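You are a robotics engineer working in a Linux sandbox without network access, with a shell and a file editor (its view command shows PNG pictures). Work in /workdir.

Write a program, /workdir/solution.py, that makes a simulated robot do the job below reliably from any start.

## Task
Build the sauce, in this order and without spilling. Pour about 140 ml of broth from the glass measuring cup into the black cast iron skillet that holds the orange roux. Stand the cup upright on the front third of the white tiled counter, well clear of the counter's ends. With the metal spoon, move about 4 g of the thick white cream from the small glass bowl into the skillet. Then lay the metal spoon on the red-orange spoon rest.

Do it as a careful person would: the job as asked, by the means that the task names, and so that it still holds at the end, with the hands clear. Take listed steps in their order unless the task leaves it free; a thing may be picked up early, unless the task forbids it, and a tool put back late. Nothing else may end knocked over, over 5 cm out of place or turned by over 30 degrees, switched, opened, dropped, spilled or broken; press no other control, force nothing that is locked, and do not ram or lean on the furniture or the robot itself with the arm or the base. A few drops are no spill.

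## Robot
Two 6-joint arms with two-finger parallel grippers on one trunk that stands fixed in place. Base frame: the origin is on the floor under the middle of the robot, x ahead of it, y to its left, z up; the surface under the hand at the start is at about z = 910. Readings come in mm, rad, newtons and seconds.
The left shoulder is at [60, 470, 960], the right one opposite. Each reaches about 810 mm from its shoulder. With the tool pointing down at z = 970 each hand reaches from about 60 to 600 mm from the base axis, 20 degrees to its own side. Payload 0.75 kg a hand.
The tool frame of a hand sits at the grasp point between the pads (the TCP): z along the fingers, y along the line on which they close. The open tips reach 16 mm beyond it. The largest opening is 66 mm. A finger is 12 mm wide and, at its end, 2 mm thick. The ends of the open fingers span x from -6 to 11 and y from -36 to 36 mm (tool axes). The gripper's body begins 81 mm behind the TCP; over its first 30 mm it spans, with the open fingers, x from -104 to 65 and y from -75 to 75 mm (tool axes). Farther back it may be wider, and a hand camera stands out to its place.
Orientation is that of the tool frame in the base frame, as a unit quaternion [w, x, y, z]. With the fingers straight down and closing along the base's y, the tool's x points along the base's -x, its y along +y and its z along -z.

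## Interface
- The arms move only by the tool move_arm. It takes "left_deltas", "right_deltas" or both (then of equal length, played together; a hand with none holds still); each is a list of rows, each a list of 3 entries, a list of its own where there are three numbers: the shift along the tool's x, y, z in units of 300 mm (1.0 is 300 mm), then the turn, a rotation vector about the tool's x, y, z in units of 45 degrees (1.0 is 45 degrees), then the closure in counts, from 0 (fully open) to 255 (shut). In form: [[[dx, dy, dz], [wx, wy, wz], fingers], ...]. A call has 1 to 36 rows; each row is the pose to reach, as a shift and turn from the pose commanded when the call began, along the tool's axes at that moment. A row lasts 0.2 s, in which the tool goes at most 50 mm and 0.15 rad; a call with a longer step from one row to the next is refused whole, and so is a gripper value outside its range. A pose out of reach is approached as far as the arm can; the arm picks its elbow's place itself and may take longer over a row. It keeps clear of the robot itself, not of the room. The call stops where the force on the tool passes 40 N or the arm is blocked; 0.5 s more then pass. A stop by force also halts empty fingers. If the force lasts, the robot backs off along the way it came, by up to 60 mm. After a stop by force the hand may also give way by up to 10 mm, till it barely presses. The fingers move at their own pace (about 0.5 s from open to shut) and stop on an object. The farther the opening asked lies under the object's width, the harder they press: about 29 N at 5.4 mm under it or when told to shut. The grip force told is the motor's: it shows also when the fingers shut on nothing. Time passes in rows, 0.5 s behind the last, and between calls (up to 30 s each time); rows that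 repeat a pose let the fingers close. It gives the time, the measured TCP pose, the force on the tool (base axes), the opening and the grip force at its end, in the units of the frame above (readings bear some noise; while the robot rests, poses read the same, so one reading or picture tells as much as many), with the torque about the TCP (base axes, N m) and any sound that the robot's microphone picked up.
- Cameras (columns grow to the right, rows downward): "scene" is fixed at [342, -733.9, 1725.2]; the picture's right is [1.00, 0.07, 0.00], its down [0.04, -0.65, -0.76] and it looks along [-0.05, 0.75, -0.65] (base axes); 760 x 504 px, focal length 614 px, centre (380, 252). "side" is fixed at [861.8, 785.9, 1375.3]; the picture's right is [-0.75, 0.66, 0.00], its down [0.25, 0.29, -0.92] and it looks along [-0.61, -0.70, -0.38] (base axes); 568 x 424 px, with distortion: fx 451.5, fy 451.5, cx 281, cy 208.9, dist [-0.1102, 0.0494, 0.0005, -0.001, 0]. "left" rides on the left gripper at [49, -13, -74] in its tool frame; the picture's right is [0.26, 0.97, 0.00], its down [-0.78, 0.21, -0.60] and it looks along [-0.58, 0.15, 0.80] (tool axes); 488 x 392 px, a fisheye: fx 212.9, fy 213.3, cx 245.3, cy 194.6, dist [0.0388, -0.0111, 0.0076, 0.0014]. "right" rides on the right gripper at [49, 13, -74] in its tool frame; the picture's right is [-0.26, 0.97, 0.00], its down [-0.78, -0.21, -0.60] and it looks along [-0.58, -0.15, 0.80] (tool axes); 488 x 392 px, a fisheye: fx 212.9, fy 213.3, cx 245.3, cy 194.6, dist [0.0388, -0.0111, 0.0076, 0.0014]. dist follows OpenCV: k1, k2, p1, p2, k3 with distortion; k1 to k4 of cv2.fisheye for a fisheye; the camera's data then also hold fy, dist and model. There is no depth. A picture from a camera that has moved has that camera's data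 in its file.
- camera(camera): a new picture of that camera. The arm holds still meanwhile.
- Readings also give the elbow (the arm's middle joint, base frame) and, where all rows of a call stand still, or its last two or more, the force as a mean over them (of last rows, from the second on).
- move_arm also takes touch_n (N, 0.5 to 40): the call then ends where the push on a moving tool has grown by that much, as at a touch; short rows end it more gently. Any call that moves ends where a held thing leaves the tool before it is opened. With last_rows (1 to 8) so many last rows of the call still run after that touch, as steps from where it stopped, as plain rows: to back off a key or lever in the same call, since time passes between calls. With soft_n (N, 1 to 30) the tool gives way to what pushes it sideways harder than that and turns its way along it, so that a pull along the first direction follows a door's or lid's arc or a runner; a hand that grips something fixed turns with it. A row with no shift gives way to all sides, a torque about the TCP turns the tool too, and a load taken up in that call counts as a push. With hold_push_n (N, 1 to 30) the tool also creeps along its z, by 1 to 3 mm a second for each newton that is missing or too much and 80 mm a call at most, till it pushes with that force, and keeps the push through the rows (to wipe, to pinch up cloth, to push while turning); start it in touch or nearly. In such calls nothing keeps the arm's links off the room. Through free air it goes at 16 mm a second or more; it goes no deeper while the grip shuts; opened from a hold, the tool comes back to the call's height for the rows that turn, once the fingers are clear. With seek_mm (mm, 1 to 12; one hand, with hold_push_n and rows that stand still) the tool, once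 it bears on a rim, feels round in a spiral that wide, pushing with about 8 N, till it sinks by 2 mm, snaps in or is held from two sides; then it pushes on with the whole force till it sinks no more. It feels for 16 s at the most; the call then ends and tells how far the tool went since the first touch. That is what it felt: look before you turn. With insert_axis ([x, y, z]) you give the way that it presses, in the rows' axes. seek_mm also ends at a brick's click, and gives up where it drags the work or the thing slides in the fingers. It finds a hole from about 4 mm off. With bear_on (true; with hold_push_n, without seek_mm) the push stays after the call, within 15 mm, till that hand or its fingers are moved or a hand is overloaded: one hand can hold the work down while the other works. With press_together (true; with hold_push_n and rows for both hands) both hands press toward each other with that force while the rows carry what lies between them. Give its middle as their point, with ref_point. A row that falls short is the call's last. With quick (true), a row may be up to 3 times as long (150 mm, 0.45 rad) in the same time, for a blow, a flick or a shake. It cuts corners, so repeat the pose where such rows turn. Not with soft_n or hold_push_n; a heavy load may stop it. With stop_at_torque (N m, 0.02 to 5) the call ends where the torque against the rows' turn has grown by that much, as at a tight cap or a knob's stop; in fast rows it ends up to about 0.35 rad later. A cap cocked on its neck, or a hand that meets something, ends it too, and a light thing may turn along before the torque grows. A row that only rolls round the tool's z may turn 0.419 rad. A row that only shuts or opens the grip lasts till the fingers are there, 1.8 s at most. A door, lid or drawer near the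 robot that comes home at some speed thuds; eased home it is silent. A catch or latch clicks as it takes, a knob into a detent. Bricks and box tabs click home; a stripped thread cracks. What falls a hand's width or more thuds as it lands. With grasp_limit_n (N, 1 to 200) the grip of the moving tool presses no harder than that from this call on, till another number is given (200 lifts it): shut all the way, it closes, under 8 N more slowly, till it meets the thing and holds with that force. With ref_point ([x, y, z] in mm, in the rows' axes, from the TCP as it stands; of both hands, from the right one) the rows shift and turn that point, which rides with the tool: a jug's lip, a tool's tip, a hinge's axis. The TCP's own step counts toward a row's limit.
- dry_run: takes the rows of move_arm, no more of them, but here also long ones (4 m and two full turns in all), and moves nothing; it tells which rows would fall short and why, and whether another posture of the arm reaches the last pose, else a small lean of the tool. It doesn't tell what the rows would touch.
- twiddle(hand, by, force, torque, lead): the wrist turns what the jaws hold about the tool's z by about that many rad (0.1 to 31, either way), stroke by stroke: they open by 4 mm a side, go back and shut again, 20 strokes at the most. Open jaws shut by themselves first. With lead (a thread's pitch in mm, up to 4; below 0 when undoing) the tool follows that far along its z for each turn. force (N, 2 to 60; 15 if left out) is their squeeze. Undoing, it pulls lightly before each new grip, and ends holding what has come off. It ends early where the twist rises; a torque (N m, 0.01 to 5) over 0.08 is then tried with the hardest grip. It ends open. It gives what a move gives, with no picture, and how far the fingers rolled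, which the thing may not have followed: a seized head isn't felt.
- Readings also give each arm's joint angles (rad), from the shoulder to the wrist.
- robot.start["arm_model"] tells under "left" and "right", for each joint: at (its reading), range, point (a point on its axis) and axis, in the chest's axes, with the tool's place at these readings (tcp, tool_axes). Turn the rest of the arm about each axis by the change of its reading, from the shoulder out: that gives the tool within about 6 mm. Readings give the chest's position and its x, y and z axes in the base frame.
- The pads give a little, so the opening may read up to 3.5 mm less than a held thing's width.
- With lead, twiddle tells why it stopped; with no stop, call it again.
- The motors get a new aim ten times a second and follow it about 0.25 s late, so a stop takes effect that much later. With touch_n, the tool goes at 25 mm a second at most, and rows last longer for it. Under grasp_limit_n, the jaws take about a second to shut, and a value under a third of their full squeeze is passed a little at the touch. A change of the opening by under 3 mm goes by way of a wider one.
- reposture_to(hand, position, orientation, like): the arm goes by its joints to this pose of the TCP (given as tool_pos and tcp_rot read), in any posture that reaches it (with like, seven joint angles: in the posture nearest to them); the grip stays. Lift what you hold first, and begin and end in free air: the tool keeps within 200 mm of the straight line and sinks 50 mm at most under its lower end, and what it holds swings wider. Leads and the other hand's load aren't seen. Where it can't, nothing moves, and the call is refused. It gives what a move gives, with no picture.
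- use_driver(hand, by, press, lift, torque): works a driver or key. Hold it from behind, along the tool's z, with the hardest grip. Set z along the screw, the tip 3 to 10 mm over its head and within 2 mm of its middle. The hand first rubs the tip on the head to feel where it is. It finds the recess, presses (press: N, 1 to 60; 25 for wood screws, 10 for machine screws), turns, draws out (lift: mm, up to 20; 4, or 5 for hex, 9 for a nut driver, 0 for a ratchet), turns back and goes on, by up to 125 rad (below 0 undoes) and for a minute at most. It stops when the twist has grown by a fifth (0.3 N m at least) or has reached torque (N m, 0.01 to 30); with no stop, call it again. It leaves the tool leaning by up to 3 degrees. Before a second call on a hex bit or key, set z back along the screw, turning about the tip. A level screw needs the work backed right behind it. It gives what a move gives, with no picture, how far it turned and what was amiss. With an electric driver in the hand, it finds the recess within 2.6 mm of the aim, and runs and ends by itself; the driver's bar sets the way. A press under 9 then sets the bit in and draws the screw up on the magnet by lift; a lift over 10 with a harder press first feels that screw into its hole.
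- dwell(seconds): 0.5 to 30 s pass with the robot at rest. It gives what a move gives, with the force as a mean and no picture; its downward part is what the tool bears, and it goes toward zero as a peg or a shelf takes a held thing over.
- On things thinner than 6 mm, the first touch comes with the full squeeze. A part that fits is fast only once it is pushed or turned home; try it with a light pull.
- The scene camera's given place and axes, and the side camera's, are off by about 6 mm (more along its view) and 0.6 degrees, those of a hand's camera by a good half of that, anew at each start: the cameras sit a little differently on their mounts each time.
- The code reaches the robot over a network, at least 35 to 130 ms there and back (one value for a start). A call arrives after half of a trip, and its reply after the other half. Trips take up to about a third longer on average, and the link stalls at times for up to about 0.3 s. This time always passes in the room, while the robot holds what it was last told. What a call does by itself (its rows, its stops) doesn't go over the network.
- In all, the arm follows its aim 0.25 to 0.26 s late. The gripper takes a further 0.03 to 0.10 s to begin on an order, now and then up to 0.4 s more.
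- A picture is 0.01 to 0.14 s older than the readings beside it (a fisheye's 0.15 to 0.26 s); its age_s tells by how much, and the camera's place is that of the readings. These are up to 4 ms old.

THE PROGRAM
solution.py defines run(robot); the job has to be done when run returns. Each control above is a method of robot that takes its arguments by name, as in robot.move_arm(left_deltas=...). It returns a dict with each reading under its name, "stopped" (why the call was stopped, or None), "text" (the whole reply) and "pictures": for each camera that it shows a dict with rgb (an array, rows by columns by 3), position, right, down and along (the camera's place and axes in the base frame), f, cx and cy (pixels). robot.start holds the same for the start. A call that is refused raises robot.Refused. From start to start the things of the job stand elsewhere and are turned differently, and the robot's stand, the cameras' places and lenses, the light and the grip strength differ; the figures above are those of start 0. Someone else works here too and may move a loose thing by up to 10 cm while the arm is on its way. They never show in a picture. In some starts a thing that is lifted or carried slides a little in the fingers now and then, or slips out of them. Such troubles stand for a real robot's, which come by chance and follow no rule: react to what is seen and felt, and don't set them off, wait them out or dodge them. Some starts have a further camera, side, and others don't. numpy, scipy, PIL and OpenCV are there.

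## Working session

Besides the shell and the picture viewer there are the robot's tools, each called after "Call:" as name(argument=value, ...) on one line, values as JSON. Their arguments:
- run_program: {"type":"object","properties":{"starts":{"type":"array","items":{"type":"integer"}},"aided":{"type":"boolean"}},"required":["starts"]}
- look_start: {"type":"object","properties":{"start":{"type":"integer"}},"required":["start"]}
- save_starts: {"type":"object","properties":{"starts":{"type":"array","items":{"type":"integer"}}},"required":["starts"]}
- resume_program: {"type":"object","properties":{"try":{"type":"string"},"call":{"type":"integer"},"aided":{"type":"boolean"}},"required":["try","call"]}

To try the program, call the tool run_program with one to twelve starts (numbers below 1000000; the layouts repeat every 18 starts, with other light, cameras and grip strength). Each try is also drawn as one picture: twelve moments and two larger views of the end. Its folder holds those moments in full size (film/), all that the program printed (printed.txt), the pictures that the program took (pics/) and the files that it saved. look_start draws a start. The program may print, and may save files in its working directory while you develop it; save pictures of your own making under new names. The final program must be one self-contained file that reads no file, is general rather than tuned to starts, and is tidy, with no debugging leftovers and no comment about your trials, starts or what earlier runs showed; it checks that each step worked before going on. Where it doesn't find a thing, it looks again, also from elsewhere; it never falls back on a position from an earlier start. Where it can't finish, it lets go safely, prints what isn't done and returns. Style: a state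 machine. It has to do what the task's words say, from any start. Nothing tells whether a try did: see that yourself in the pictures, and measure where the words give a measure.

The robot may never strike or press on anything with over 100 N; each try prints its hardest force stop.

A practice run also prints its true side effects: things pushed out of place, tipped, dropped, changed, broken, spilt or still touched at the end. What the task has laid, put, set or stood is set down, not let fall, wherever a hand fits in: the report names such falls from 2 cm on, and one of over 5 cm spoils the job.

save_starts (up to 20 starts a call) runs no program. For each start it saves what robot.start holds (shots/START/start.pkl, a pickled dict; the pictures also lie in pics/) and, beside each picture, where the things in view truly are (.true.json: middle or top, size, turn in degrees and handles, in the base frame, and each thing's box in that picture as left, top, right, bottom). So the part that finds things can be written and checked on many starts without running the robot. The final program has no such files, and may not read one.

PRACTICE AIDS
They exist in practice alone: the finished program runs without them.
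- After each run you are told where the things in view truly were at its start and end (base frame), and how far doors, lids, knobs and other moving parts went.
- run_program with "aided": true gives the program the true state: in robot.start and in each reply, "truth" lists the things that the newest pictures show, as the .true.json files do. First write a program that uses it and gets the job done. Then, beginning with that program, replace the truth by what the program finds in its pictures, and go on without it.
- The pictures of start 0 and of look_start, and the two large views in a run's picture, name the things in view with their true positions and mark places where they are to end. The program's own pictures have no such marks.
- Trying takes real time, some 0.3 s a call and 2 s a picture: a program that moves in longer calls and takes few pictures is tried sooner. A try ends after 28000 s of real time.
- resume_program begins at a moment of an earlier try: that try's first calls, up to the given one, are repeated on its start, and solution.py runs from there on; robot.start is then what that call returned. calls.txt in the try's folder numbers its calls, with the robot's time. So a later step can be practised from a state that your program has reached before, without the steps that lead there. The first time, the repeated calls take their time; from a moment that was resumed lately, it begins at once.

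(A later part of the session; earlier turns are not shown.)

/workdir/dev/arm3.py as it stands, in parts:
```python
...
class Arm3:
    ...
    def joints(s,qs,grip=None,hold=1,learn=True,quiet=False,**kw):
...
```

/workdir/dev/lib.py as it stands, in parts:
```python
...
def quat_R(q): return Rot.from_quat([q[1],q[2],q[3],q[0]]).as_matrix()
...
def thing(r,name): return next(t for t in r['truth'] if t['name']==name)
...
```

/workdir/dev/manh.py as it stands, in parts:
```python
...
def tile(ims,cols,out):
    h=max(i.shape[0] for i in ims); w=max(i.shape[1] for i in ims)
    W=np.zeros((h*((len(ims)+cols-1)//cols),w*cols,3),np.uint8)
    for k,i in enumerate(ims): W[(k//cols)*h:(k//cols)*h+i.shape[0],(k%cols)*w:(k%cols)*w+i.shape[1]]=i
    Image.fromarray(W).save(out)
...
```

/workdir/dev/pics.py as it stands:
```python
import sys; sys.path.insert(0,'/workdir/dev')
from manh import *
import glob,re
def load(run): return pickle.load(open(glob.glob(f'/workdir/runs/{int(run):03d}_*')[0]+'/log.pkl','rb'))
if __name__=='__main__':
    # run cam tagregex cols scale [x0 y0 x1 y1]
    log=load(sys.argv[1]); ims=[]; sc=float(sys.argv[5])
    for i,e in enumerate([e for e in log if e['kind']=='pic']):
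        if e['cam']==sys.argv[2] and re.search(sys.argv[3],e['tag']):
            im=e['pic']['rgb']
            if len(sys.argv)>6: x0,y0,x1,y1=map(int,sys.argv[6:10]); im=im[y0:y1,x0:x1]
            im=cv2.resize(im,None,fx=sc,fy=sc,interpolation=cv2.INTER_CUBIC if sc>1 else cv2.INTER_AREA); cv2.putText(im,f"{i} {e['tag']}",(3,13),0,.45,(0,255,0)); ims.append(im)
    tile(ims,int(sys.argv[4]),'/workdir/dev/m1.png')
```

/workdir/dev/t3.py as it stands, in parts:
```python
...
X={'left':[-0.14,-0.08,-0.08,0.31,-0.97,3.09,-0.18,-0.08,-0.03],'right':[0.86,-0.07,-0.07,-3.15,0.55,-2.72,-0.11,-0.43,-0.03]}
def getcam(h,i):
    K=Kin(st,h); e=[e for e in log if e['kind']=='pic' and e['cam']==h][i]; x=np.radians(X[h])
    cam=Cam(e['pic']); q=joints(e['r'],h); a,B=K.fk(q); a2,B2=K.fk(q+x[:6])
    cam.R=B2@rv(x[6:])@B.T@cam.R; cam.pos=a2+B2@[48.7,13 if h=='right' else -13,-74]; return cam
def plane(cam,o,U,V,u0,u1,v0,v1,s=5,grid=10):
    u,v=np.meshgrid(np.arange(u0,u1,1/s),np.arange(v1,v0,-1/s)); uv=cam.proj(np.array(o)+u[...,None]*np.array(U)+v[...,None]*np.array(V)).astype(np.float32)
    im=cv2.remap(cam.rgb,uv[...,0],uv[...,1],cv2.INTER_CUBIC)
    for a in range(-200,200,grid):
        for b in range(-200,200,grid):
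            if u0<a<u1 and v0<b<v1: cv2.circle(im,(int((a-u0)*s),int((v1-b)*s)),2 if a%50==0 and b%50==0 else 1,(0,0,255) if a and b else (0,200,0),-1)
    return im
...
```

```bash
cd /workdir; grep -v 'stops so far' runs/009*/printed.txt | sed -e 's/ dir .* F / F /' | cut -c1-200 | head -100; python3 dev/pics.py 9 right '.' 4 0.8
```

```text
t=3.4 w4 r aim [ 309.7 -270.3 1022.8] err [-0.5  0.1 -2. ] rot [-0.4  0.3 -0.1] F [11.0, 6.0, 3.7] w 32.1 q [ 0.62 -0.46  2.25  0.12  0.79  2.92] 
  snap right far 3.2 {'centre': [365.0, 367.0, 919.0], 'yaw': 167.0, 'tilt': 0, 'foot_top_z': [910.0, 928.0], 'handles': [[391.0, 361.0, 918.0]]}
t=5.3 w2 r aim [ 330.2 -249.8  962.8] err [ 0.5 -1.6  0.3] rot [-0.1 -0.2  0.6] F [0.4, -0.8, 7.7] w 32.1 q [ 0.63 -0.29  2.32  0.17  0.54  2.85] 
t=6.4 w4 r aim [ 330.2 -249.8  962.8] err [ 0.8 -0.3  1. ] rot [-0.3 -0.5 -0.1] F [-9.1, -6.1, -0.8] w 32.1 q [ 0.64 -0.29  2.32  0.14  0.54  2.9 ] 
  snap right pre 2.8 {'centre': [365.0, 367.0, 919.0], 'yaw': 167.0, 'tilt': 0, 'foot_top_z': [910.0, 928.0], 'handles': [[391.0, 361.0, 918.0]]}
t=8.4 w3 r aim [ 341.6 -238.4  952.8] err [-0.4 -1.6 -2.3] rot [-0.2  0.2 -0.1] F [-10.7, -8.2, -0.6] w 32.1 q [ 0.64 -0.21  2.3   0.16  0.5   2.88] 
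t=10.2 w6 r aim [ 341.6 -238.4  952.8] err [ 0.2 -1.1 -1.7] rot [-0.3  0.  -0.2] F [-9.0, -8.6, 0.0] w 6.8 q [ 0.65 -0.21  2.29  0.15  0.5   2.9 ] 
  snap right shut 3.1 {'centre': [365.0, 367.0, 919.0], 'yaw': 167.0, 'tilt': 0, 'foot_top_z': [910.0, 928.0], 'handles': [[391.0, 361.0, 918.0]]}
{'centre': [373.0, -206.0, 959.0], 'yaw': -135.0, 'tilt': 0, 'foot_top_z': [910.0, 1007.0], 'handles': [[332.0, -246.0, 965.0]]}
t=13.6 w7 r aim [ 341.6 -238.4 1027.8] err [ -2.4  -0.2 -11.4] rot [-1.3  1.5 -0. ] F [3.6, 0.6, -15.4] w 6.8 q [ 0.65 -0.29  2.12  0.1   0.78  2.96] 
t=14.6 w2 r aim [ 341.6 -238.4 1027.8] err [ 1.5 -1.9 -0.7] rot [-0.4  0.1 -0.5] F [4.5, 4.0, -12.8] w 6.8 q [ 0.64 -0.31  2.11  0.1   0.78  2.96] 
  snap right lift 3.5 {'centre': [365.0, 367.0, 919.0], 'yaw': 167.0, 'tilt': 0, 'foot_top_z': [910.0, 928.0], 'handles': [[391.0, 361.0, 918.0]]}
{'centre': [375.0, -206.0, 1032.0], 'yaw': -136.0, 'tilt': 3, 'foot_top_z': [980.0, 1085.0], 'handles': [[334.0, -246.0, 1042.0]]}
t=18.5 w7 r aim [ 317.3  -98.5 1024.8] err [-0.7 -1.1 -1.8] rot [-0.4  0.3  0. ] F [-8.7, -11.6, -10.4] w 6.8 q [ 0.9  -0.02  1.82  0.22  0.8   2.74] 
t=24.7 w66 r aim [ 312.6 -110.3 1055.8] err [-0.4  2.1  0.4] rot [ 0.6 -0.1  0.7] F [-8.3, -11.9, -11.9] w 6.8 q [0.94 0.17 1.38 0.05 1.43 2.88] 
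  snap right t24 7.5 {'centre': [365.0, 367.0, 919.0], 'yaw': 167.0, 'tilt': 0, 'foot_top_z': [910.0, 928.0], 'handles': [[391.0, 361.0, 918.0]]}
24 {'centre': [328.0, -64.0, 1039.0], 'yaw': -112.0, 'tilt': 30, 'foot_top_z': [965.0, 1114.0], 'handles': [[311.0, -108.0, 1074.0]]}
t=30.0 w100 r aim [ 313.7 -107.7 1069.6] err [0.4 0.6 1.5] rot [ 0.6 -0.3 -0.1] F [-11.1, -17.2, -14.2] w 6.8 q [ 0.97  0.39  1.   -0.03  1.86  2.92] 
  snap right t40 8.2 {'centre': [365.0, 367.0, 919.0], 'yaw': 167.0, 'tilt': 0, 'foot_top_z': [910.0, 928.0], 'handles': [[391.0, 361.0, 918.0]]}
40 {'centre': [329.0, -69.0, 1042.0], 'yaw': -113.0, 'tilt': 47, 'foot_top_z': [962.0, 1122.0], 'handles': [[315.0, -101.0, 1089.0]]}
t=34.9 w81 r aim [ 317.3  -98.6 1024.8] err [ 3.6 -0.7 -2.8] rot [-0.6  0.1 -0.5] F [9.1, 12.4, -3.3] w 6.2 q [ 0.89 -0.01  1.81  0.21  0.8   2.75] 
  snap right up 9.1 {'centre': [365.0, 367.0, 919.0], 'yaw': 167.0, 'tilt': 0, 'foot_top_z': [910.0, 928.0], 'handles': [[391.0, 361.0, 918.0]]}
{'centre': [333.0, -64.0, 983.0], 'yaw': -111.0, 'tilt': 58, 'foot_top_z': [902.0, 1063.0], 'handles': [[324.0, -88.0, 1034.0]]}
t=39.6 w79 r aim [ 341.5 -238.4 1027.8] err [-2.2  0.4  2.8] rot [0.  0.  0.4] F [9.5, 9.2, -3.8] w 5.7 q [ 0.65 -0.32  2.11  0.11  0.78  2.94] 
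  snap right back 8.6 {'centre': [365.0, 367.0, 919.0], 'yaw': 167.0, 'tilt': 0, 'foot_top_z': [910.0, 928.0], 'handles': [[391.0, 361.0, 918.0]]}
{'centre': [352.0, -221.0, 982.0], 'yaw': -128.0, 'tilt': 77, 'foot_top_z': [907.0, 1056.0], 'handles': [[348.0, -226.0, 1039.0]]}
t=42.0 w16 r aim [ 351.8 -231.9 1011. ] err [0. 0. 0.] rot [0. 0. 0.] F [-2.3, -0.8, -4.3] w 4.6 q [ 0.64 -0.31  2.23  0.16  0.53  2.91] stopped in row 9 (right hand): the force on the tool passed its
t=47.1 w34 r aim [ 353.6 -229.4 1010.4] err [0. 0. 0.] rot [0. 0. 0.] F [-2.3, -2.2, -4.0] w 4.6 q [ 0.64 -0.31  2.25  0.19  0.47  2.88] stopped in row 23 (right hand): the force on the tool passed it
  snap right down 11.9 {'centre': [365.0, 367.0, 919.0], 'yaw': 167.0, 'tilt': 0, 'foot_top_z': [910.0, 928.0], 'handles': [[391.0, 361.0, 918.0]]}
{'centre': [361.0, -216.0, 967.0], 'yaw': -112.0, 'tilt': 83, 'foot_top_z': [895.0, 1039.0], 'handles': [[362.0, -219.0, 1025.0]]}
t=48.8 w7 r aim [ 353.6 -229.4 1010.4] err [ 0.3 -0.2  0.2] rot [-0.1 -0.2  0. ] F [2.4, -0.4, 2.4] w 32.7 q [ 0.64 -0.32  2.25  0.19  0.47  2.88] 
t=50.8 w9 r aim [ 313.5 -268.4 1054.3] err [-0.4 -0.7  6.6] rot [ 1.6 -1.1 -0.1] F [8.1, 6.2, -0.2] w 32.7 q [ 0.59 -0.58  2.29  0.2   0.67  2.87] 
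  snap right off 6.6 {'centre': [365.0, 367.0, 919.0], 'yaw': 167.0, 'tilt': 0, 'foot_top_z': [910.0, 928.0], 'handles': [[391.0, 361.0, 918.0]]}
t=52.5 w6 r aim [ 313.5 -268.4 1134.3] err [0.1 2.3 2.3] rot [ 0.  -0.3  0.7] F [-6.9, -2.8, -8.6] w 32.7 q [ 0.61 -0.56  2.01  0.14  0.95  2.94] 
t=56.3 w13 r aim [ 368.6 -211.4 1070. ] err [-0.3  0.2  0.3] rot [-0.5 -0.5 -0.7] F [-11.2, -8.8, -6.7] w 65.6 q [ 0.7   0.15  1.35 -0.01  1.64 -0.07] 
  snap right top 6.0 {'centre': [365.0, 367.0, 919.0], 'yaw': 167.0, 'tilt': 0, 'foot_top_z': [910.0, 928.0], 'handles': [[391.0, 361.0, 918.0]]}
t=58.8 w3 r aim [ 375.7 -294.3  980. ] err [ 2.5 -1.7 -1.3] rot [-0.1  0.3 -0.3] F [13.7, -0.5, -1.1] w 65.6 q [ 0.07  0.    2.1   0.96  1.19 -1.95] 
  snap right scale 6.1 {'centre': [365.0, 367.0, 919.0], 'yaw': 167.0, 'tilt': 0, 'foot_top_z': [910.0, 928.0], 'handles': [[391.0, 361.0, 918.0]]}
t=62.1 w7 r aim [ 330. -430. 1150.] err [-0.6  0.8  0.2] rot [ 0.7 -0.2  0.7] F [2.2, -0.9, -5.5] w 65.6 q [ 0.14 -0.25  1.54  0.01  1.85  0.13] 
t=63.9 w7 l aim [390.8 361.  977.2] err [-1.9 -1.2 -1.1] rot [-0.5  0.1  0.1] F [2.4, -0.7, 5.7] w 27.0 q [0.3  0.28 1.54 0.04 1.75 0.07] 
  snap left pre 7.2 {'centre': [365.0, 367.0, 919.0], 'yaw': 167.0, 'tilt': 0, 'foot_top_z': [910.0, 928.0], 'handles': [[391.0, 361.0, 918.0]]}
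t=65.4 w3 l aim [390.8 361.  939.2] err [0.6 1.6 0.2] rot [ 0.2  0.3 -0.4] F [2.2, -2.1, 5.2] w 27.0 q [0.3  0.33 1.6  0.03 1.65 0.06] 
t=66.4 w2 l aim [390.8 361.  939.2] err [-0.5 -1.6 -0.8] rot [0.1 0.1 0.1] F [7.3, -1.7, 0.5] w 27.0 q [0.3  0.33 1.61 0.03 1.65 0.07] 
t=67.4 w2 l aim [390.8 361.  939.2] err [-0.2 -0.8 -0.9] rot [0.  0.2 0.1] F [0.6, -1.1, -4.4] w 27.0 q [0.3  0.33 1.61 0.03 1.65 0.07] 
t=69.2 w3 l aim [390.8 361.  927.2] err [1.2 0.7 1.7] rot [0.1 0.1 0.1] F [3.3, -1.7, 6.6] w 27.0 q [0.3  0.34 1.62 0.03 1.62 0.07] 
  snap left down 5.6 {'centre': [365.0, 367.0, 919.0], 'yaw': 167.0, 'tilt': 0, 'foot_top_z': [910.0, 928.0], 'handles': [[391.0, 361.0, 918.0]]}
t=70.9 w3 l aim [390.8 361.  927.2] err [1.2 0.9 1.4] rot [0.2 0.1 0.1] F [2.1, -0.4, 7.1] w 7.6 q [0.3  0.34 1.62 0.03 1.62 0.07] 
  snap left shut 6.6 {'centre': [365.0, 367.0, 919.0], 'yaw': 167.0, 'tilt': 0, 'foot_top_z': [910.0, 928.0], 'handles': [[391.0, 361.0, 918.0]]}
t=73.3 w4 l aim [ 390.8  361.1 1017.2] err [ 2.  -1.2 -4.2] rot [ 0.   0.6 -0.2] F [-1.0, 0.8, -9.7] w 7.6 q [0.3  0.28 1.43 0.03 1.89 0.07] 
  snap left lift 2.8 {'centre': [366.0, 365.0, 1004.0], 'yaw': 167.0, 'tilt': 1, 'foot_top_z': [994.0, 1013.0], 'handles': [[391.0, 359.0, 1003.0]]}
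t=77.2 w6 l aim [ 297.2  232.2 1046.5] err [-0.3  1.   2.3] rot [ 0.  -0.5  0.3] F [11.0, -9.4, 5.7] w 7.6 q [ 0.76 -0.03  1.65  0.04  1.59 -2.64] 
t=78.2 w4 l aim [ 297.2  232.2 1046.5] err [-0.9  0.4  1.4] rot [-0.  -0.5 -0.1] F [-0.9, 2.1, 1.4] w 7.6 q [ 0.77 -0.03  1.66  0.04  1.59 -2.64] 
t=79.2 w2 l aim [ 297.2  232.2 1046.5] err [0.6 1.2 0.9] rot [ 0.1 -0.  -0.2] F [-9.9, 7.9, -7.4] w 7.6 q [ 0.76 -0.03  1.65  0.04  1.6  -2.65] 
t=80.2 w2 l aim [ 297.2  232.2 1046.5] err [0.7 0.  0.5] rot [-0.2 -0.2  0.4] F [1.5, 0.4, 6.1] w 7.6 q [ 0.76 -0.03  1.65  0.04  1.59 -2.64] 
t=82.4 w7 l aim [297.8 232.  981.6] err [ 0.   0.3 -1.1] rot [0.  0.1 0.3] F [11.3, -9.6, 2.5] w 7.6 q [ 0.79 -0.05  1.9  -0.01  1.28 -2.61] 
  snap left adip 6.1 {'centre': [310.0, 227.0, 962.0], 'yaw': -15.0, 'tilt': 24, 'foot_top_z': [915.0, 1009.0], 'handles': [[287.0, 234.0, 972.0]]}
t=86.3 w8 l aim [303.4 230.5 968.1] err [ 0.1 -0.6  0.7] rot [ 0.1  0.1 -0.1] F [9.8, -9.7, 2.2] w 7.6 q [ 0.85 -0.13  2.04 -0.15  1.04 -2.49] 
  snap left alow 3.5 {'centre': [319.0, 224.0, 954.0], 'yaw': -15.0, 'tilt': 13, 'foot_top_z': [925.0, 984.0], 'handles': [[294.0, 231.0, 960.0]]}
t=90.7 w8 l aim [297.2 232.2 966.8] err [0.6 0.  0.3] rot [-0.   0.2  0. ] F [7.7, -9.7, 1.1] w 7.6 q [ 0.97 -0.25  2.24 -0.45  0.8  -2.17] 
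  snap left aout 4.9 {'centre': [316.0, 226.0, 959.0], 'yaw': -15.0, 'tilt': 3, 'foot_top_z': [945.0, 973.0], 'handles': [[291.0, 233.0, 957.0]]}
t=95.3 w7 l aim [ 312.3  228.2 1050.3] err [ 0.1 -0.2 -0.7] rot [ 0.3 -0.2  0.1] F [-11.4, 8.7, -7.1] w 7.6 q [ 0.69  0.17  1.42  0.14  1.86 -2.7 ] 
  snap left empty 2.8 {'centre': [318.0, 225.0, 1026.0], 'yaw': -15.0, 'tilt': 45, 'foot_top_z': [952.0, 1099.0], 'handles': [[300.0, 230.0, 1044.0]]}
t=98.0 w7 l aim [297.8 232.  981.6] err [ 0.3 -0.2 -1.1] rot [0.3 0.3 0. ] F [10.2, -10.2, 2.6] w 7.6 q [ 0.79 -0.04  1.89 -0.01  1.29 -2.61] 
  snap left bdip 4.3 {'centre': [310.0, 227.0, 962.0], 'yaw': -15.0, 'tilt': 25, 'foot_top_z': [913.0, 1010.0], 'handles': [[287.0, 233.0, 973.0]]}
t=100.1 w4 l aim [297.2 232.2 966.8] err [-1.1  0.7  1. ] rot [-0.2 -0.1 -0.1] F [7.3, -10.2, 0.7] w 7.6 q [ 0.98 -0.26  2.25 -0.46  0.8  -2.16] 
  snap left bout 3.3 {'centre': [315.0, 226.0, 960.0], 'yaw': -15.0, 'tilt': 3, 'foot_top_z': [945.0, 974.0], 'handles': [[289.0, 233.0, 958.0]]}
t=104.8 w7 l aim [ 312.3  228.2 1050.3] err [ 1.3  0.7 -0.9] rot [-0.2 -0.3  0.2] F [-11.0, 7.9, -6.7] w 7.6 q [ 0.68  0.17  1.43  0.15  1.86 -2.7 ] 
  snap left empty 4.5 {'centre': [319.0, 226.0, 1025.0], 'yaw': -15.0, 'tilt': 46, 'foot_top_z': [951.0, 1099.0], 'handles': [[301.0, 230.0, 1044.0]]}
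t=107.5 w9 l aim [297.8 232.  981.6] err [-0.  -0.6 -0.4] rot [0.4 0.1 0. ] F [10.4, -10.4, 2.6] w 7.6 q [ 0.79 -0.04  1.89 -0.01  1.29 -2.61] 
  snap left cdip 5.8 {'centre': [310.0, 226.0, 962.0], 'yaw': -15.0, 'tilt': 25, 'foot_top_z': [914.0, 1011.0], 'handles': [[287.0, 232.0, 973.0]]}
t=111.4 w9 l aim [303.4 230.5 968.1] err [-0.4 -0.2 -0.4] rot [0.2 0.2 0.3] F [5.6, -6.7, 0.3] w 7.6 q [ 0.85 -0.12  2.04 -0.15  1.04 -2.48] 
  snap left clow 4.3 {'centre': [319.0, 225.0, 953.0], 'yaw': -15.0, 'tilt': 13, 'foot_top_z': [922.0, 983.0], 'handles': [[294.0, 231.0, 958.0]]}
t=113.1 w3 l aim [297.2 232.2 966.8] err [-0.5 -0.5  0.1] rot [-0.3  0.2 -0.3] F [7.6, -11.3, 0.1] w 7.6 q [ 0.98 -0.25  2.25 -0.45  0.8  -2.17] 
  snap left cout 3.2 {'centre': [315.0, 225.0, 958.0], 'yaw': -15.0, 'tilt': 3, 'foot_top_z': [945.0, 972.0], 'handles': [[290.0, 232.0, 957.0]]}
t=114.8 w3 l aim [297.2 232.2 998.8] err [-0.3  0.2 -2.1] rot [ 0.2 -0.1 -0.4] F [1.3, -1.4, -9.6] w 7.6 q [ 0.98 -0.29  2.18 -0.42  0.9  -2.23] 
t=118.4 w6 l aim [330.5 313.2 988.8] err [-1.1  1.3 -0.5] rot [0.3 0.2 0.6] F [-3.5, 3.4, -1.9] w 7.6 q [ 0.78 -0.32  2.23 -0.49  0.97 -1.99] 
  snap left carried 4.6 {'centre': [349.0, 318.0, 980.0], 'yaw': 9.0, 'tilt': 3, 'foot_top_z': [966.0, 994.0], 'handles': [[323.0, 314.0, 978.0]]}
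t=121.5 w5 l aim [333.7 313.7 978. ] err [ 0.8 -1.4  2.4] rot [-0.3 -0.5 -0. ] F [-7.7, 3.9, -3.9] w 7.6 q [ 0.64 -0.23  2.11 -0.21  1.07 -2.28] 
  snap left spill10 3.6 {'centre': [352.0, 315.0, 967.0], 'yaw': 8.0, 'tilt': 11, 'foot_top_z': [941.0, 993.0], 'handles': [[326.0, 311.0, 971.0]]}
t=124.4 w6 l aim [340.3 314.6 998. ] err [0.7 1.1 0.9] rot [-0.2 -0.2 -0.4] F [-9.3, 4.0, -4.8] w 7.6 q [ 0.54 -0.15  1.95 -0.06  1.27 -2.46] 
  snap left spill20 3.2 {'centre': [355.0, 318.0, 981.0], 'yaw': 8.0, 'tilt': 21, 'foot_top_z': [939.0, 1024.0], 'handles': [[331.0, 314.0, 990.0]]}
t=127.5 w6 l aim [ 356.4  316.8 1025. ] err [ 0.3 -0.1 -0.9] rot [-0.2 -0.1  0. ] F [-11.4, 4.3, -5.3] w 7.6 q [ 0.42  0.02  1.68  0.09  1.59 -2.59] 
  snap left spill35 5.1 {'centre': [366.0, 318.0, 1002.0], 'yaw': 8.0, 'tilt': 36, 'foot_top_z': [939.0, 1065.0], 'handles': [[345.0, 315.0, 1017.0]]}
t=130.6 w7 l aim [ 378.8  320.  1046.9] err [1.9 1.  0.4] rot [0.  0.1 0.4] F [-14.9, 3.5, -6.4] w 7.6 q [ 0.33  0.23  1.37  0.21  1.92 -2.63] 
  snap left spill50 3.7 {'centre': [384.0, 322.0, 1022.0], 'yaw': 9.0, 'tilt': 51, 'foot_top_z': [943.0, 1102.0], 'handles': [[368.0, 319.0, 1043.0]]}
t=133.9 w7 l aim [350.7 313.2 997.2] err [-1.7 -0.5  0.4] rot [-0.1  0.1 -0.2] F [10.7, -7.1, 2.9] w 7.6 q [ 0.69 -0.27  2.13 -0.37  1.   -2.16] 
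  snap left back2 3.9 {'centre': [368.0, 315.0, 987.0], 'yaw': 8.0, 'tilt': 2, 'foot_top_z': [976.0, 999.0], 'handles': [[342.0, 312.0, 987.0]]}
t=135.6 w3 l aim [331.9 469.1 977.2] err [ 0.2 -0.3 -3. ] rot [ 0.2  0.  -0.2] F [10.4, -3.1, 3.2] w 7.6 q [ 0.09 -0.51  2.41 -0.15  0.83 -2.81] 
t=138.2 w8 l aim [331.9 469.1 932.2] err [0.7 0.7 5.7] rot [-0.3 -0.8  0.1] F [-2.1, -0.9, 13.3] w 7.6 q [ 0.08 -0.46  2.51 -0.17  0.66 -2.78] 
  snap left laid 3.3 {'centre': [352.0, 474.0, 927.0], 'yaw': 10.0, 'tilt': 4, 'foot_top_z': [911.0, 943.0], 'handles': [[326.0, 469.0, 929.0]]}
t=139.9 w3 l aim [331.9 469.1 932.2] err [0.3 1.  2.9] rot [-0.2 -0.2  0.2] F [0.5, -0.4, 5.1] w 15.4 q [ 0.08 -0.45  2.51 -0.17  0.66 -2.78] 
t=141.3 w2 l aim [ 331.9  469.1 1002.2] err [-0.9  0.3 -3.5] rot [ 0.1  0.6 -0.2] F [2.3, -1.9, -8.5] w 15.4 q [ 0.08 -0.54  2.34 -0.13  0.93 -2.84] 
  snap left end 7.7 {'centre': [352.0, 473.0, 927.0], 'yaw': 11.0, 'tilt': 14, 'foot_top_z': [907.0, 946.0], 'handles': [[326.0, 468.0, 928.0]]}
wall 795.4454209804535
```

View /workdir/dev/m1.png

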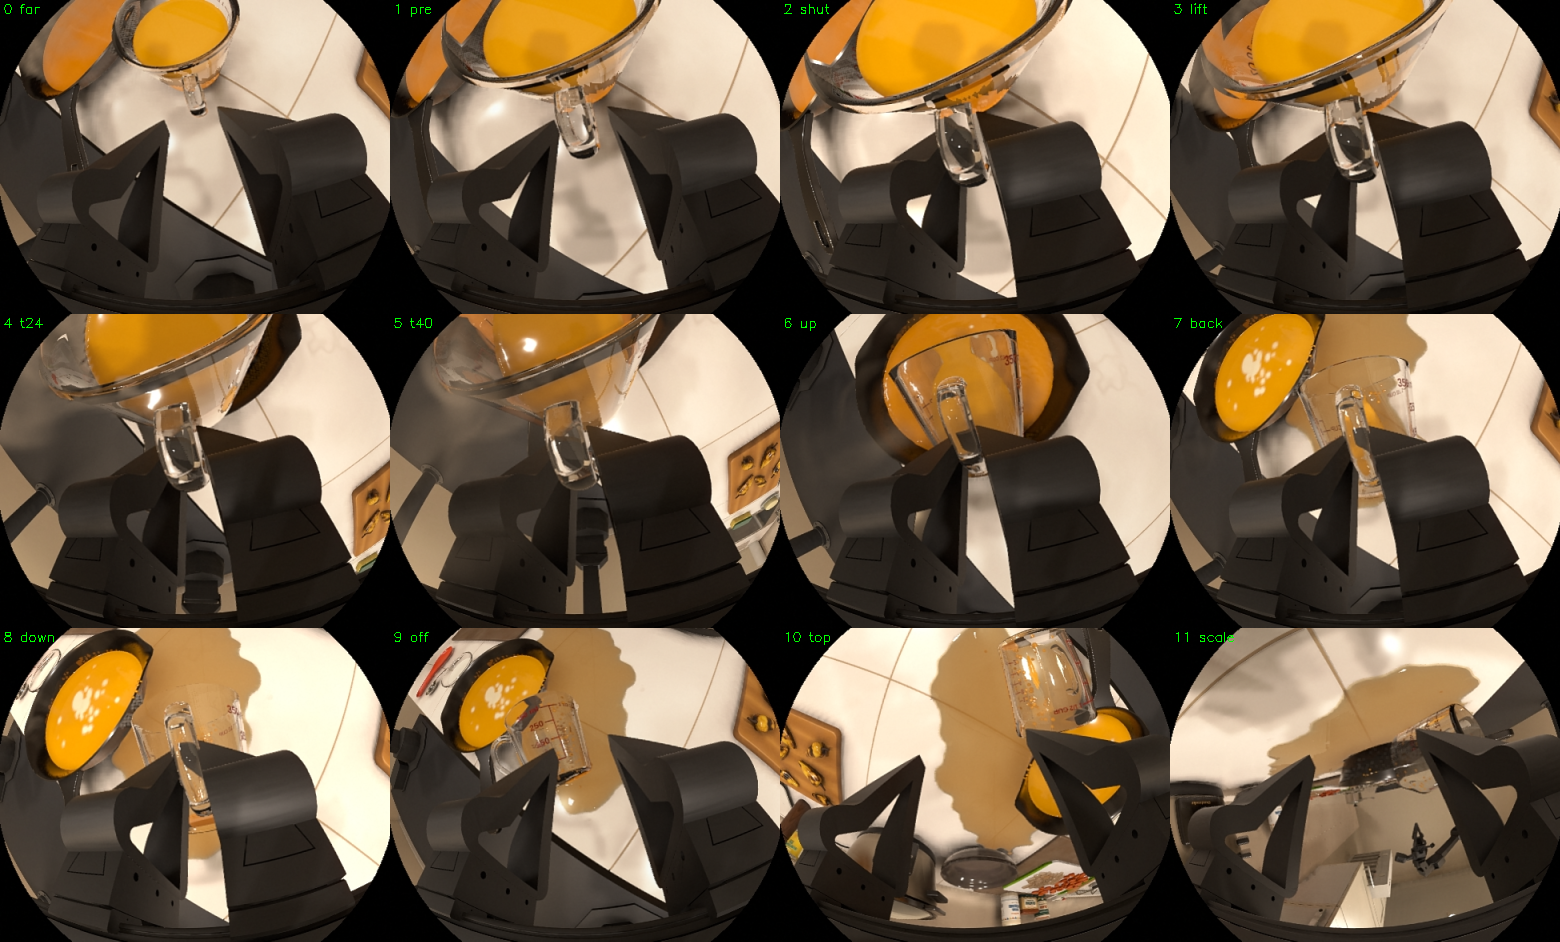

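```bash
cd /workdir; cat > dev/t9.py <<'E'
from pics import *
for run in (4,5,6,9):
    log=load(run); print('run',run)
    K=Kin(START,'right')
    for e in log:
        if e['kind']!='pic' or e['cam']!='right' or not e['truth']: continue
        t=[t for t in e['truth'] if t['name']=='measuring cup']
        if not t: continue
        t=t[0]; r=e['r']; q=K.ik(np.array(r['right_tool_pos']),quat_R(r['right_tcp_rot']),joints(r,'right'))[0]; p,R=K.fk(q+np.radians(X7['right'][:6]))
        a=np.radians(t['yaw']+180); F=rv([0,0,a])@rv([0,np.radians(t['tilt']),0]); o=np.array(t['centre'])-F@[-8,0,49]
        tip=F.T@(p+R@[0,0,16]-o); z=F.T@R[:,2]
        print(f"{e['tag']:8s} t={r['time']:5.1f} tip in cup {np.round(tip,1)} pitch {np.degrees(np.arctan2(-z[2],z[0])):.1f} tilt {t['tilt']} z {t['foot_top_z'][0]} w {r['right_width']} g {r['right_gripper_force']}")
E
python3 dev/t9.py
```

```text
run 4
fingers  t=  2.8 tip in cup [-192.5 -128.6  158.4] pitch 89.7 tilt 0 z 910.0 w 65.9 g 0.0
fingers  t=  4.5 tip in cup [-191.8 -127.6  157. ] pitch 89.8 tilt 0 z 910.0 w 40.0 g 0.0
fingers  t=  6.4 tip in cup [-191.9 -127.5  156.7] pitch 89.8 tilt 0 z 910.0 w 18.9 g 0.0
fingers  t=  8.1 tip in cup [-192.  -127.5  156.6] pitch 89.9 tilt 0 z 910.0 w 0.0 g 24.9
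pre      t= 15.5 tip in cup [-78.7  -0.7  69.5] pitch 34.9 tilt 0 z 910.0 w 45.1 g 0.1
at       t= 21.5 tip in cup [-47.8   0.5  46.1] pitch 35.3 tilt 0 z 910.0 w 45.1 g 0.1
shut     t= 23.6 tip in cup [-45.9  -0.6  48.4] pitch 34.4 tilt 0 z 910.0 w 5.7 g 31.8
lift     t= 26.6 tip in cup [-47.   -1.2  51.4] pitch 22.0 tilt 14 z 905.0 w 5.7 g 32.0
lift2    t= 32.4 tip in cup [-46.8  -0.8  52.2] pitch 20.7 tilt 15 z 905.0 w 5.7 g 31.8
left     t= 39.5 tip in cup [-93.6  -0.9 139.5] pitch 35.0 tilt 0 z 910.0 w 45.6 g 0.0
pre      t= 43.3 tip in cup [-70.9   0.7  70. ] pitch 54.8 tilt 0 z 910.0 w 45.6 g 0.0
at       t= 46.1 tip in cup [-46.9  -0.5  37.4] pitch 55.0 tilt 0 z 910.0 w 45.6 g 0.1
shut     t= 48.4 tip in cup [-44.   -2.1  37.4] pitch 53.6 tilt 1 z 909.0 w 4.3 g 31.7
lift     t= 51.3 tip in cup [-43.3  -0.9  39.9] pitch 50.3 tilt 7 z 908.0 w 4.3 g 31.9
lift2    t= 57.1 tip in cup [-43.4  -2.   41.5] pitch 49.1 tilt 8 z 907.0 w 4.3 g 31.0
left     t= 64.4 tip in cup [-79.1  -2.9 133.3] pitch 56.2 tilt 0 z 910.0 w 45.4 g 0.1
pre      t= 71.3 tip in cup [-64.   -0.4  67. ] pitch 75.6 tilt 0 z 910.0 w 45.4 g 0.1
at       t= 74.2 tip in cup [-53.1   0.1  32.1] pitch 74.8 tilt 0 z 910.0 w 45.4 g 0.0
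shut     t= 76.4 tip in cup [-53.   -2.9  31.6] pitch 74.8 tilt 0 z 910.0 w 9.2 g 32.7
lift     t= 79.3 tip in cup [-52.4  -2.1  31.9] pitch 68.4 tilt 9 z 906.0 w 9.2 g 32.2
lift2    t= 85.1 tip in cup [-53.1  -2.   31.9] pitch 67.1 tilt 10 z 906.0 w 9.2 g 32.3
left     t= 92.2 tip in cup [-65.7  -1.7 137.7] pitch 76.7 tilt 0 z 910.0 w 45.1 g 0.0
run 5
at       t= 12.3 tip in cup [-36.7   0.8  30.1] pitch 60.2 tilt 0 z 910.0 w 32.1 g 0.5
shut     t= 14.6 tip in cup [-39.9  -1.9  31.7] pitch 59.9 tilt 0 z 910.0 w 3.8 g 32.4
lift2    t= 35.9 tip in cup [-40.3  -1.1  32.7] pitch 59.0 tilt 3 z 945.0 w 3.5 g 31.3
at       t= 54.8 tip in cup [-37.    0.7  37. ] pitch 45.1 tilt 0 z 910.0 w 32.7 g 0.3
shut     t= 56.9 tip in cup [-39.6  -1.1  37.2] pitch 45.3 tilt 0 z 910.0 w 4.6 g 32.2
lift2    t= 78.3 tip in cup [-42.8  -2.2  58.3] pitch 38.3 tilt 9 z 915.0 w 5.4 g 31.9
at       t= 95.1 tip in cup [-36.8  -1.5  33.9] pitch 52.0 tilt 0 z 910.0 w 32.7 g 0.4
shut     t= 97.2 tip in cup [-40.1  -2.3  34.5] pitch 51.7 tilt 0 z 910.0 w 4.1 g 31.9
lift2    t=118.6 tip in cup [-39.8  -1.7  34.9] pitch 52.1 tilt 2 z 944.0 w 4.1 g 31.4
at       t=135.3 tip in cup [-39.6  -0.6  32.3] pitch 67.9 tilt 0 z 910.0 w 32.1 g 0.2
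shut     t=137.4 tip in cup [-43.7  -2.1  32.9] pitch 67.8 tilt 0 z 910.0 w 8.4 g 32.2
lift2    t=158.8 tip in cup [-41.1  -2.   38. ] pitch 61.3 tilt 9 z 929.0 w 3.0 g 31.6
run 6
pre      t=  6.8 tip in cup [-50.4   0.5  31. ] pitch 56.7 tilt 0 z 910.0 w 32.1 g 0.1
shut     t= 11.2 tip in cup [-39.3  -1.5  31.2] pitch 57.1 tilt 0 z 910.0 w 5.4 g 31.9
lift     t= 20.9 tip in cup [-40.   -1.6  32.3] pitch 54.7 tilt 2 z 999.0 w 4.9 g 32.2
t20      t= 31.2 tip in cup [-40.9  -1.8  31.6] pitch 54.0 tilt 21 z 982.0 w 4.9 g 32.3
t26      t= 35.3 tip in cup [-41.4  -1.3  31.1] pitch 54.0 tilt 27 z 979.0 w 4.6 g 32.1
t32      t= 39.3 tip in cup [-41.7  -1.9  30.4] pitch 53.8 tilt 33 z 978.0 w 4.6 g 32.1
t38      t= 43.5 tip in cup [-41.   -2.   30.7] pitch 54.0 tilt 39 z 977.0 w 4.6 g 32.0
t42      t= 47.1 tip in cup [-41.1  -1.8  30.1] pitch 54.0 tilt 43 z 976.0 w 4.6 g 32.7
t45      t= 50.4 tip in cup [-41.4  -2.2  29.6] pitch 53.8 tilt 46 z 975.0 w 4.6 g 32.0
t45b     t= 57.4 tip in cup [-41.2  -1.7  30.2] pitch 53.8 tilt 46 z 974.0 w 4.6 g 31.8
up       t= 62.8 tip in cup [-40.5  -1.4  33.3] pitch 53.8 tilt 3 z 972.0 w 4.6 g 32.0
down     t= 73.0 tip in cup [-39.5  -1.9  32.7] pitch 54.5 tilt 0 z 913.0 w 4.6 g 31.6
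side     t= 76.3 tip in cup [-76.5  -1.8  75.6] pitch 54.3 tilt 0 z 910.0 w 32.7 g 0.1
top      t= 79.3 tip in cup [-19.4   1.7 164.9] pitch 86.7 tilt 0 z 910.0 w 65.6 g 0.1
scale    t= 82.3 tip in cup [-56.5 -60.8  82.5] pitch 47.6 tilt 0 z 910.0 w 65.6 g 0.0
run 9
far      t=  3.4 tip in cup [-84.9   0.4  97.3] pitch 57.5 tilt 0 z 910.0 w 32.1 g 0.1
pre      t=  6.4 tip in cup [-55.1  -0.9  40.4] pitch 56.9 tilt 0 z 910.0 w 32.1 g 0.1
shut     t= 10.2 tip in cup [-45.1  -1.7  27.7] pitch 57.3 tilt 0 z 910.0 w 6.8 g 32.3
lift     t= 14.6 tip in cup [-45.2  -2.5  28.6] pitch 54.4 tilt 3 z 980.0 w 6.8 g 31.5
t24      t= 24.7 tip in cup [-47.   -1.8  28.1] pitch 50.4 tilt 30 z 965.0 w 6.8 g 31.9
t40      t= 30.0 tip in cup [-46.7  -1.1  26.8] pitch 49.3 tilt 47 z 962.0 w 6.8 g 31.5
up       t= 34.9 tip in cup [-44.8  -1.6  38.2] pitch -0.3 tilt 58 z 902.0 w 6.2 g 32.2
back     t= 39.6 tip in cup [-45.1  -1.5  44.7] pitch -19.8 tilt 77 z 907.0 w 5.7 g 32.0
down     t= 47.1 tip in cup [-40.1  -2.6  47.6] pitch -33.4 tilt 83 z 895.0 w 4.6 g 31.8
off      t= 50.8 tip in cup [-96.  -63.5 141. ] pitch -1.7 tilt 83 z 890.0 w 32.7 g 0.1
top      t= 56.3 tip in cup [-104.4   17.1  161.1] pitch 6.2 tilt 83 z 864.0 w 65.6 g 0.0
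scale    t= 58.8 tip in cup [-12.2 -29.3 206.7] pitch 46.0 tilt 83 z 864.0 w 65.6 g 0.0
```

View /workdir/runs/009_start7/film.png

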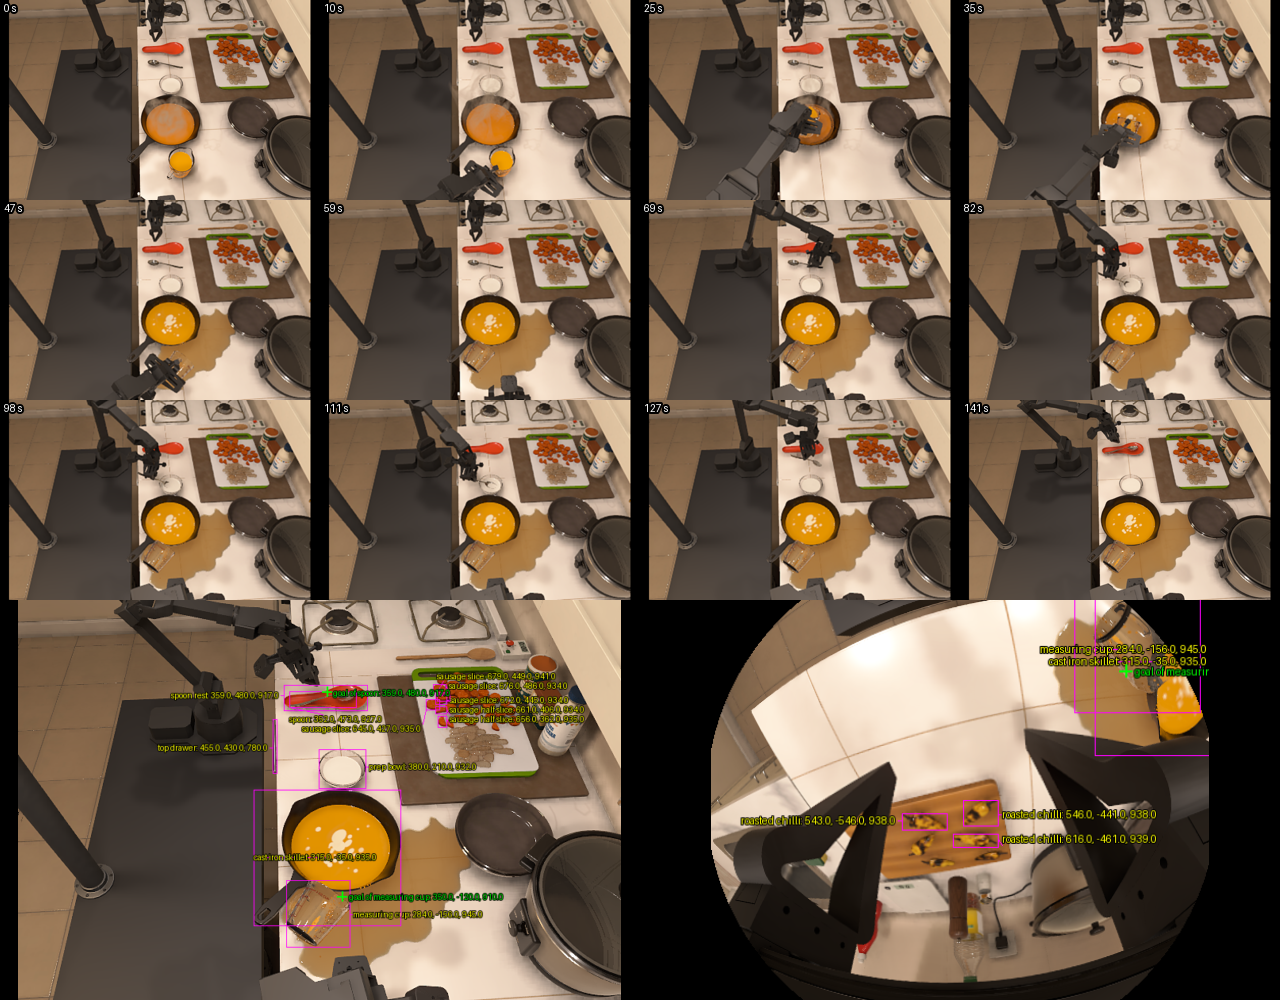

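```bash
cd /workdir; cat > dev/t10.py <<'E'
from t3 import *
import pics
def cam_of(e):
    h=e['cam']; K=Kin(st,h); x=np.radians(X[h]); r=e['r']
    q=K.ik(np.array(r[h+'_tool_pos']),quat_R(r[h+'_tcp_rot']),joints(r,h))[0]
    cam=Cam(e['pic']); a,B=K.fk(q); a2,B2=K.fk(q+x[:6])
    cam.R=B2@rv(x[6:])@B.T@cam.R; cam.pos=a2+B2@[48.7,13 if h=='right' else -13,-74]; return cam
if __name__=='__main__':
    d=np.array([1,1,0])/2**.5; c=np.array([370,-210,910.])+d*8
    e=[e for e in pics.load(6) if e['kind']=='pic' and e['tag']=='scale'][0]
    t=thing(e,'measuring cup'); print(t)
    ims=[plane(getcam('right',13),c,d,[0,0,1],-90,70,-10,110),plane(getcam('right',12),c,d,[0,0,1],-90,70,-10,110),plane(cam_of(e),np.array(t['centre'][:2]+[910])+d*8,d,[0,0,1],-90,70,-10,110)]
    tile(ims,2,'dev/m1.png')
E
python3 dev/t10.py; python3 dev/pics.py 9 left 'dip|low|out|empty|carried|spill|back2' 6 1.3 170 0 370 150; cp dev/m1.png dev/m2.png; python3 dev/t10.py
```

```text
{'name': 'measuring cup', 'centre': [378.0, -206.0, 959.0], 'size': [128.0, 99.0, 97.0], 'yaw': -136.0, 'tilt': 0, 'foot_top_z': [910.0, 1007.0], 'handles': [[336.0, -246.0, 965.0]]}
{'name': 'measuring cup', 'centre': [378.0, -206.0, 959.0], 'size': [128.0, 99.0, 97.0], 'yaw': -136.0, 'tilt': 0, 'foot_top_z': [910.0, 1007.0], 'handles': [[336.0, -246.0, 965.0]]}
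```

View /workdir/dev/m1.png

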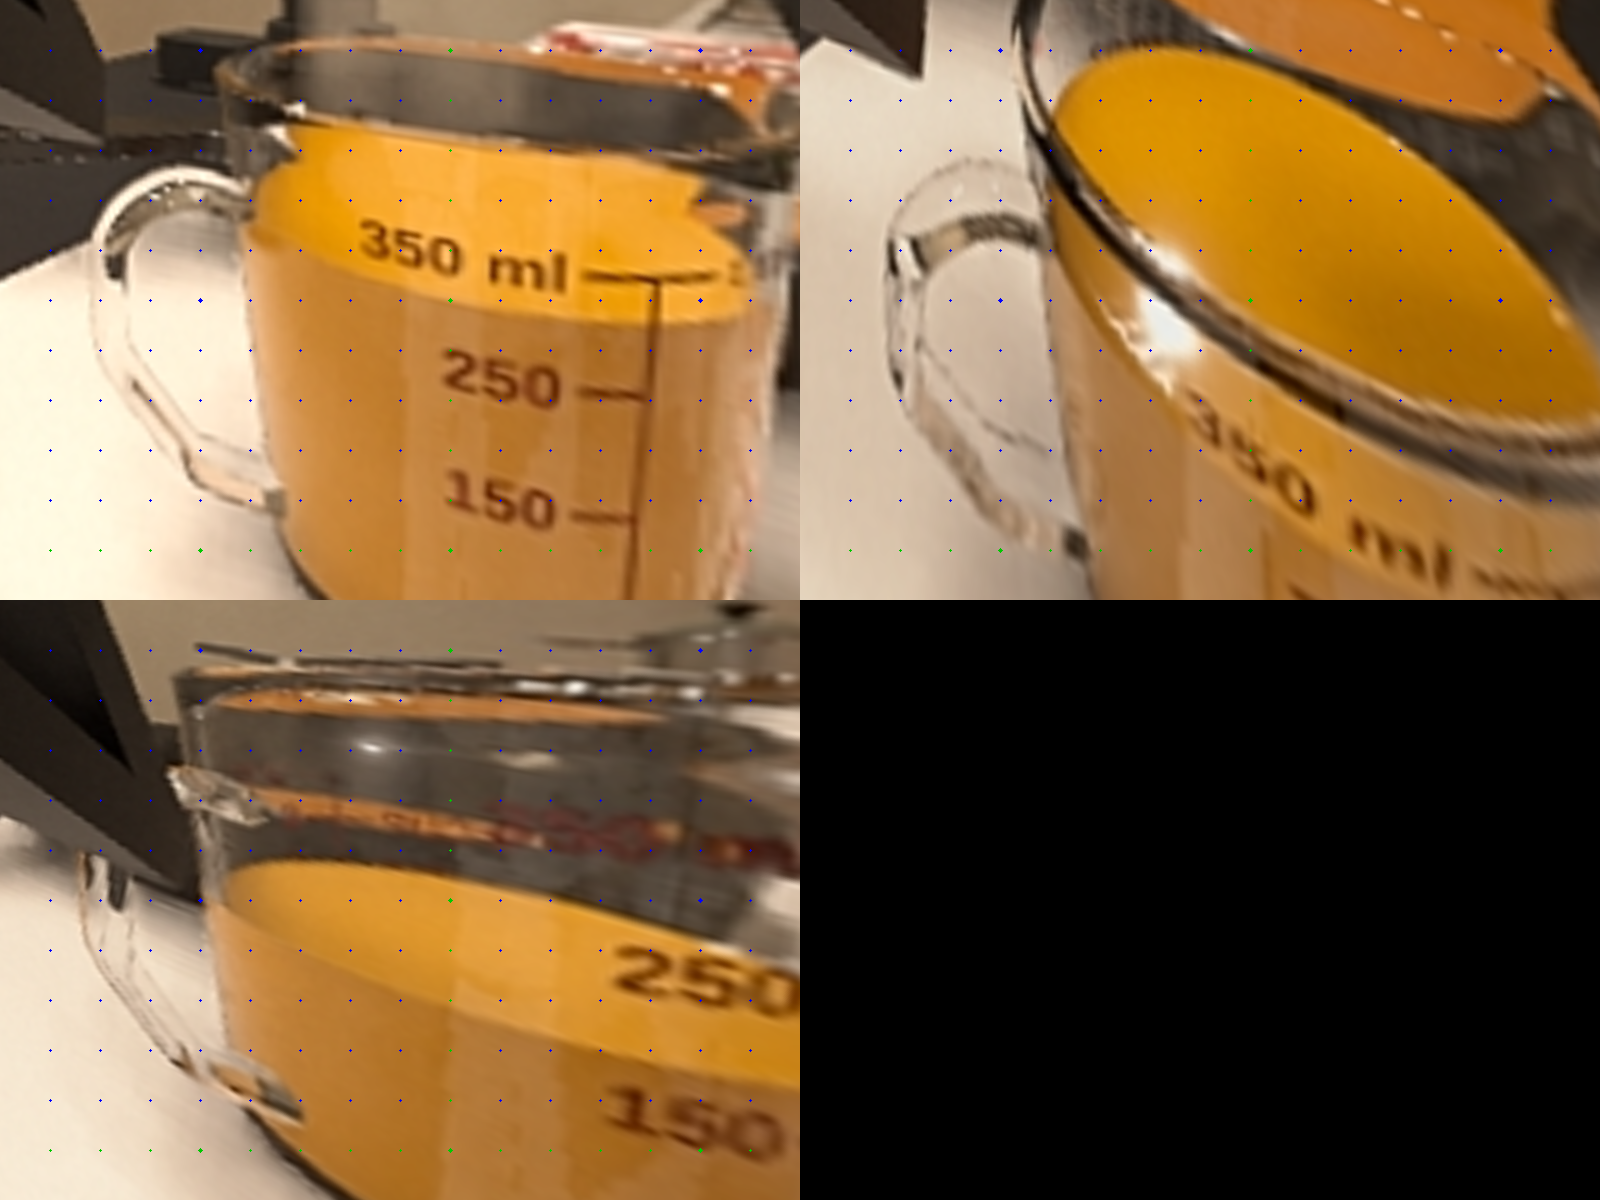

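View /workdir/dev/m2.png

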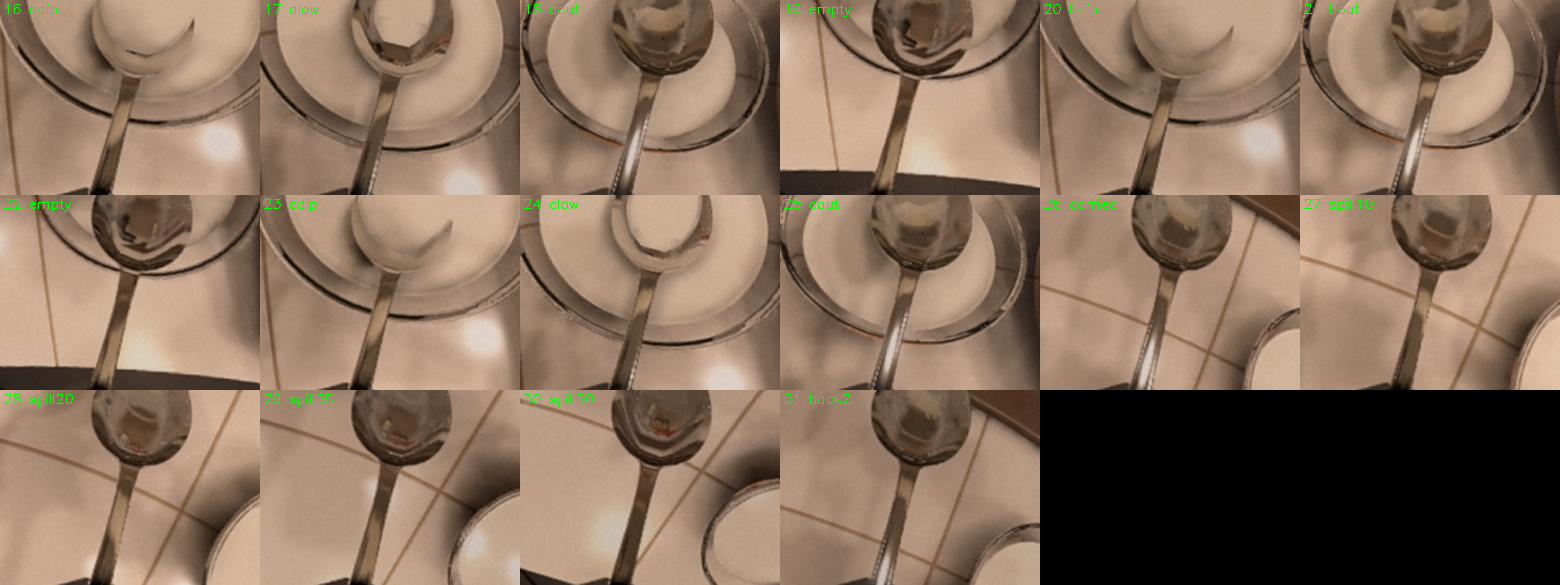

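```bash
cd /workdir; python3 dev/pics.py 9 left 'lift|alow|aout|cout|carried|spill20|spill50|back2|end' 3 4 215 0 345 100; cp dev/m1.png dev/m2.png; python3 dev/pics.py 9 left 'back2|end|laid' 3 1.1
```

```text
(no output)
```

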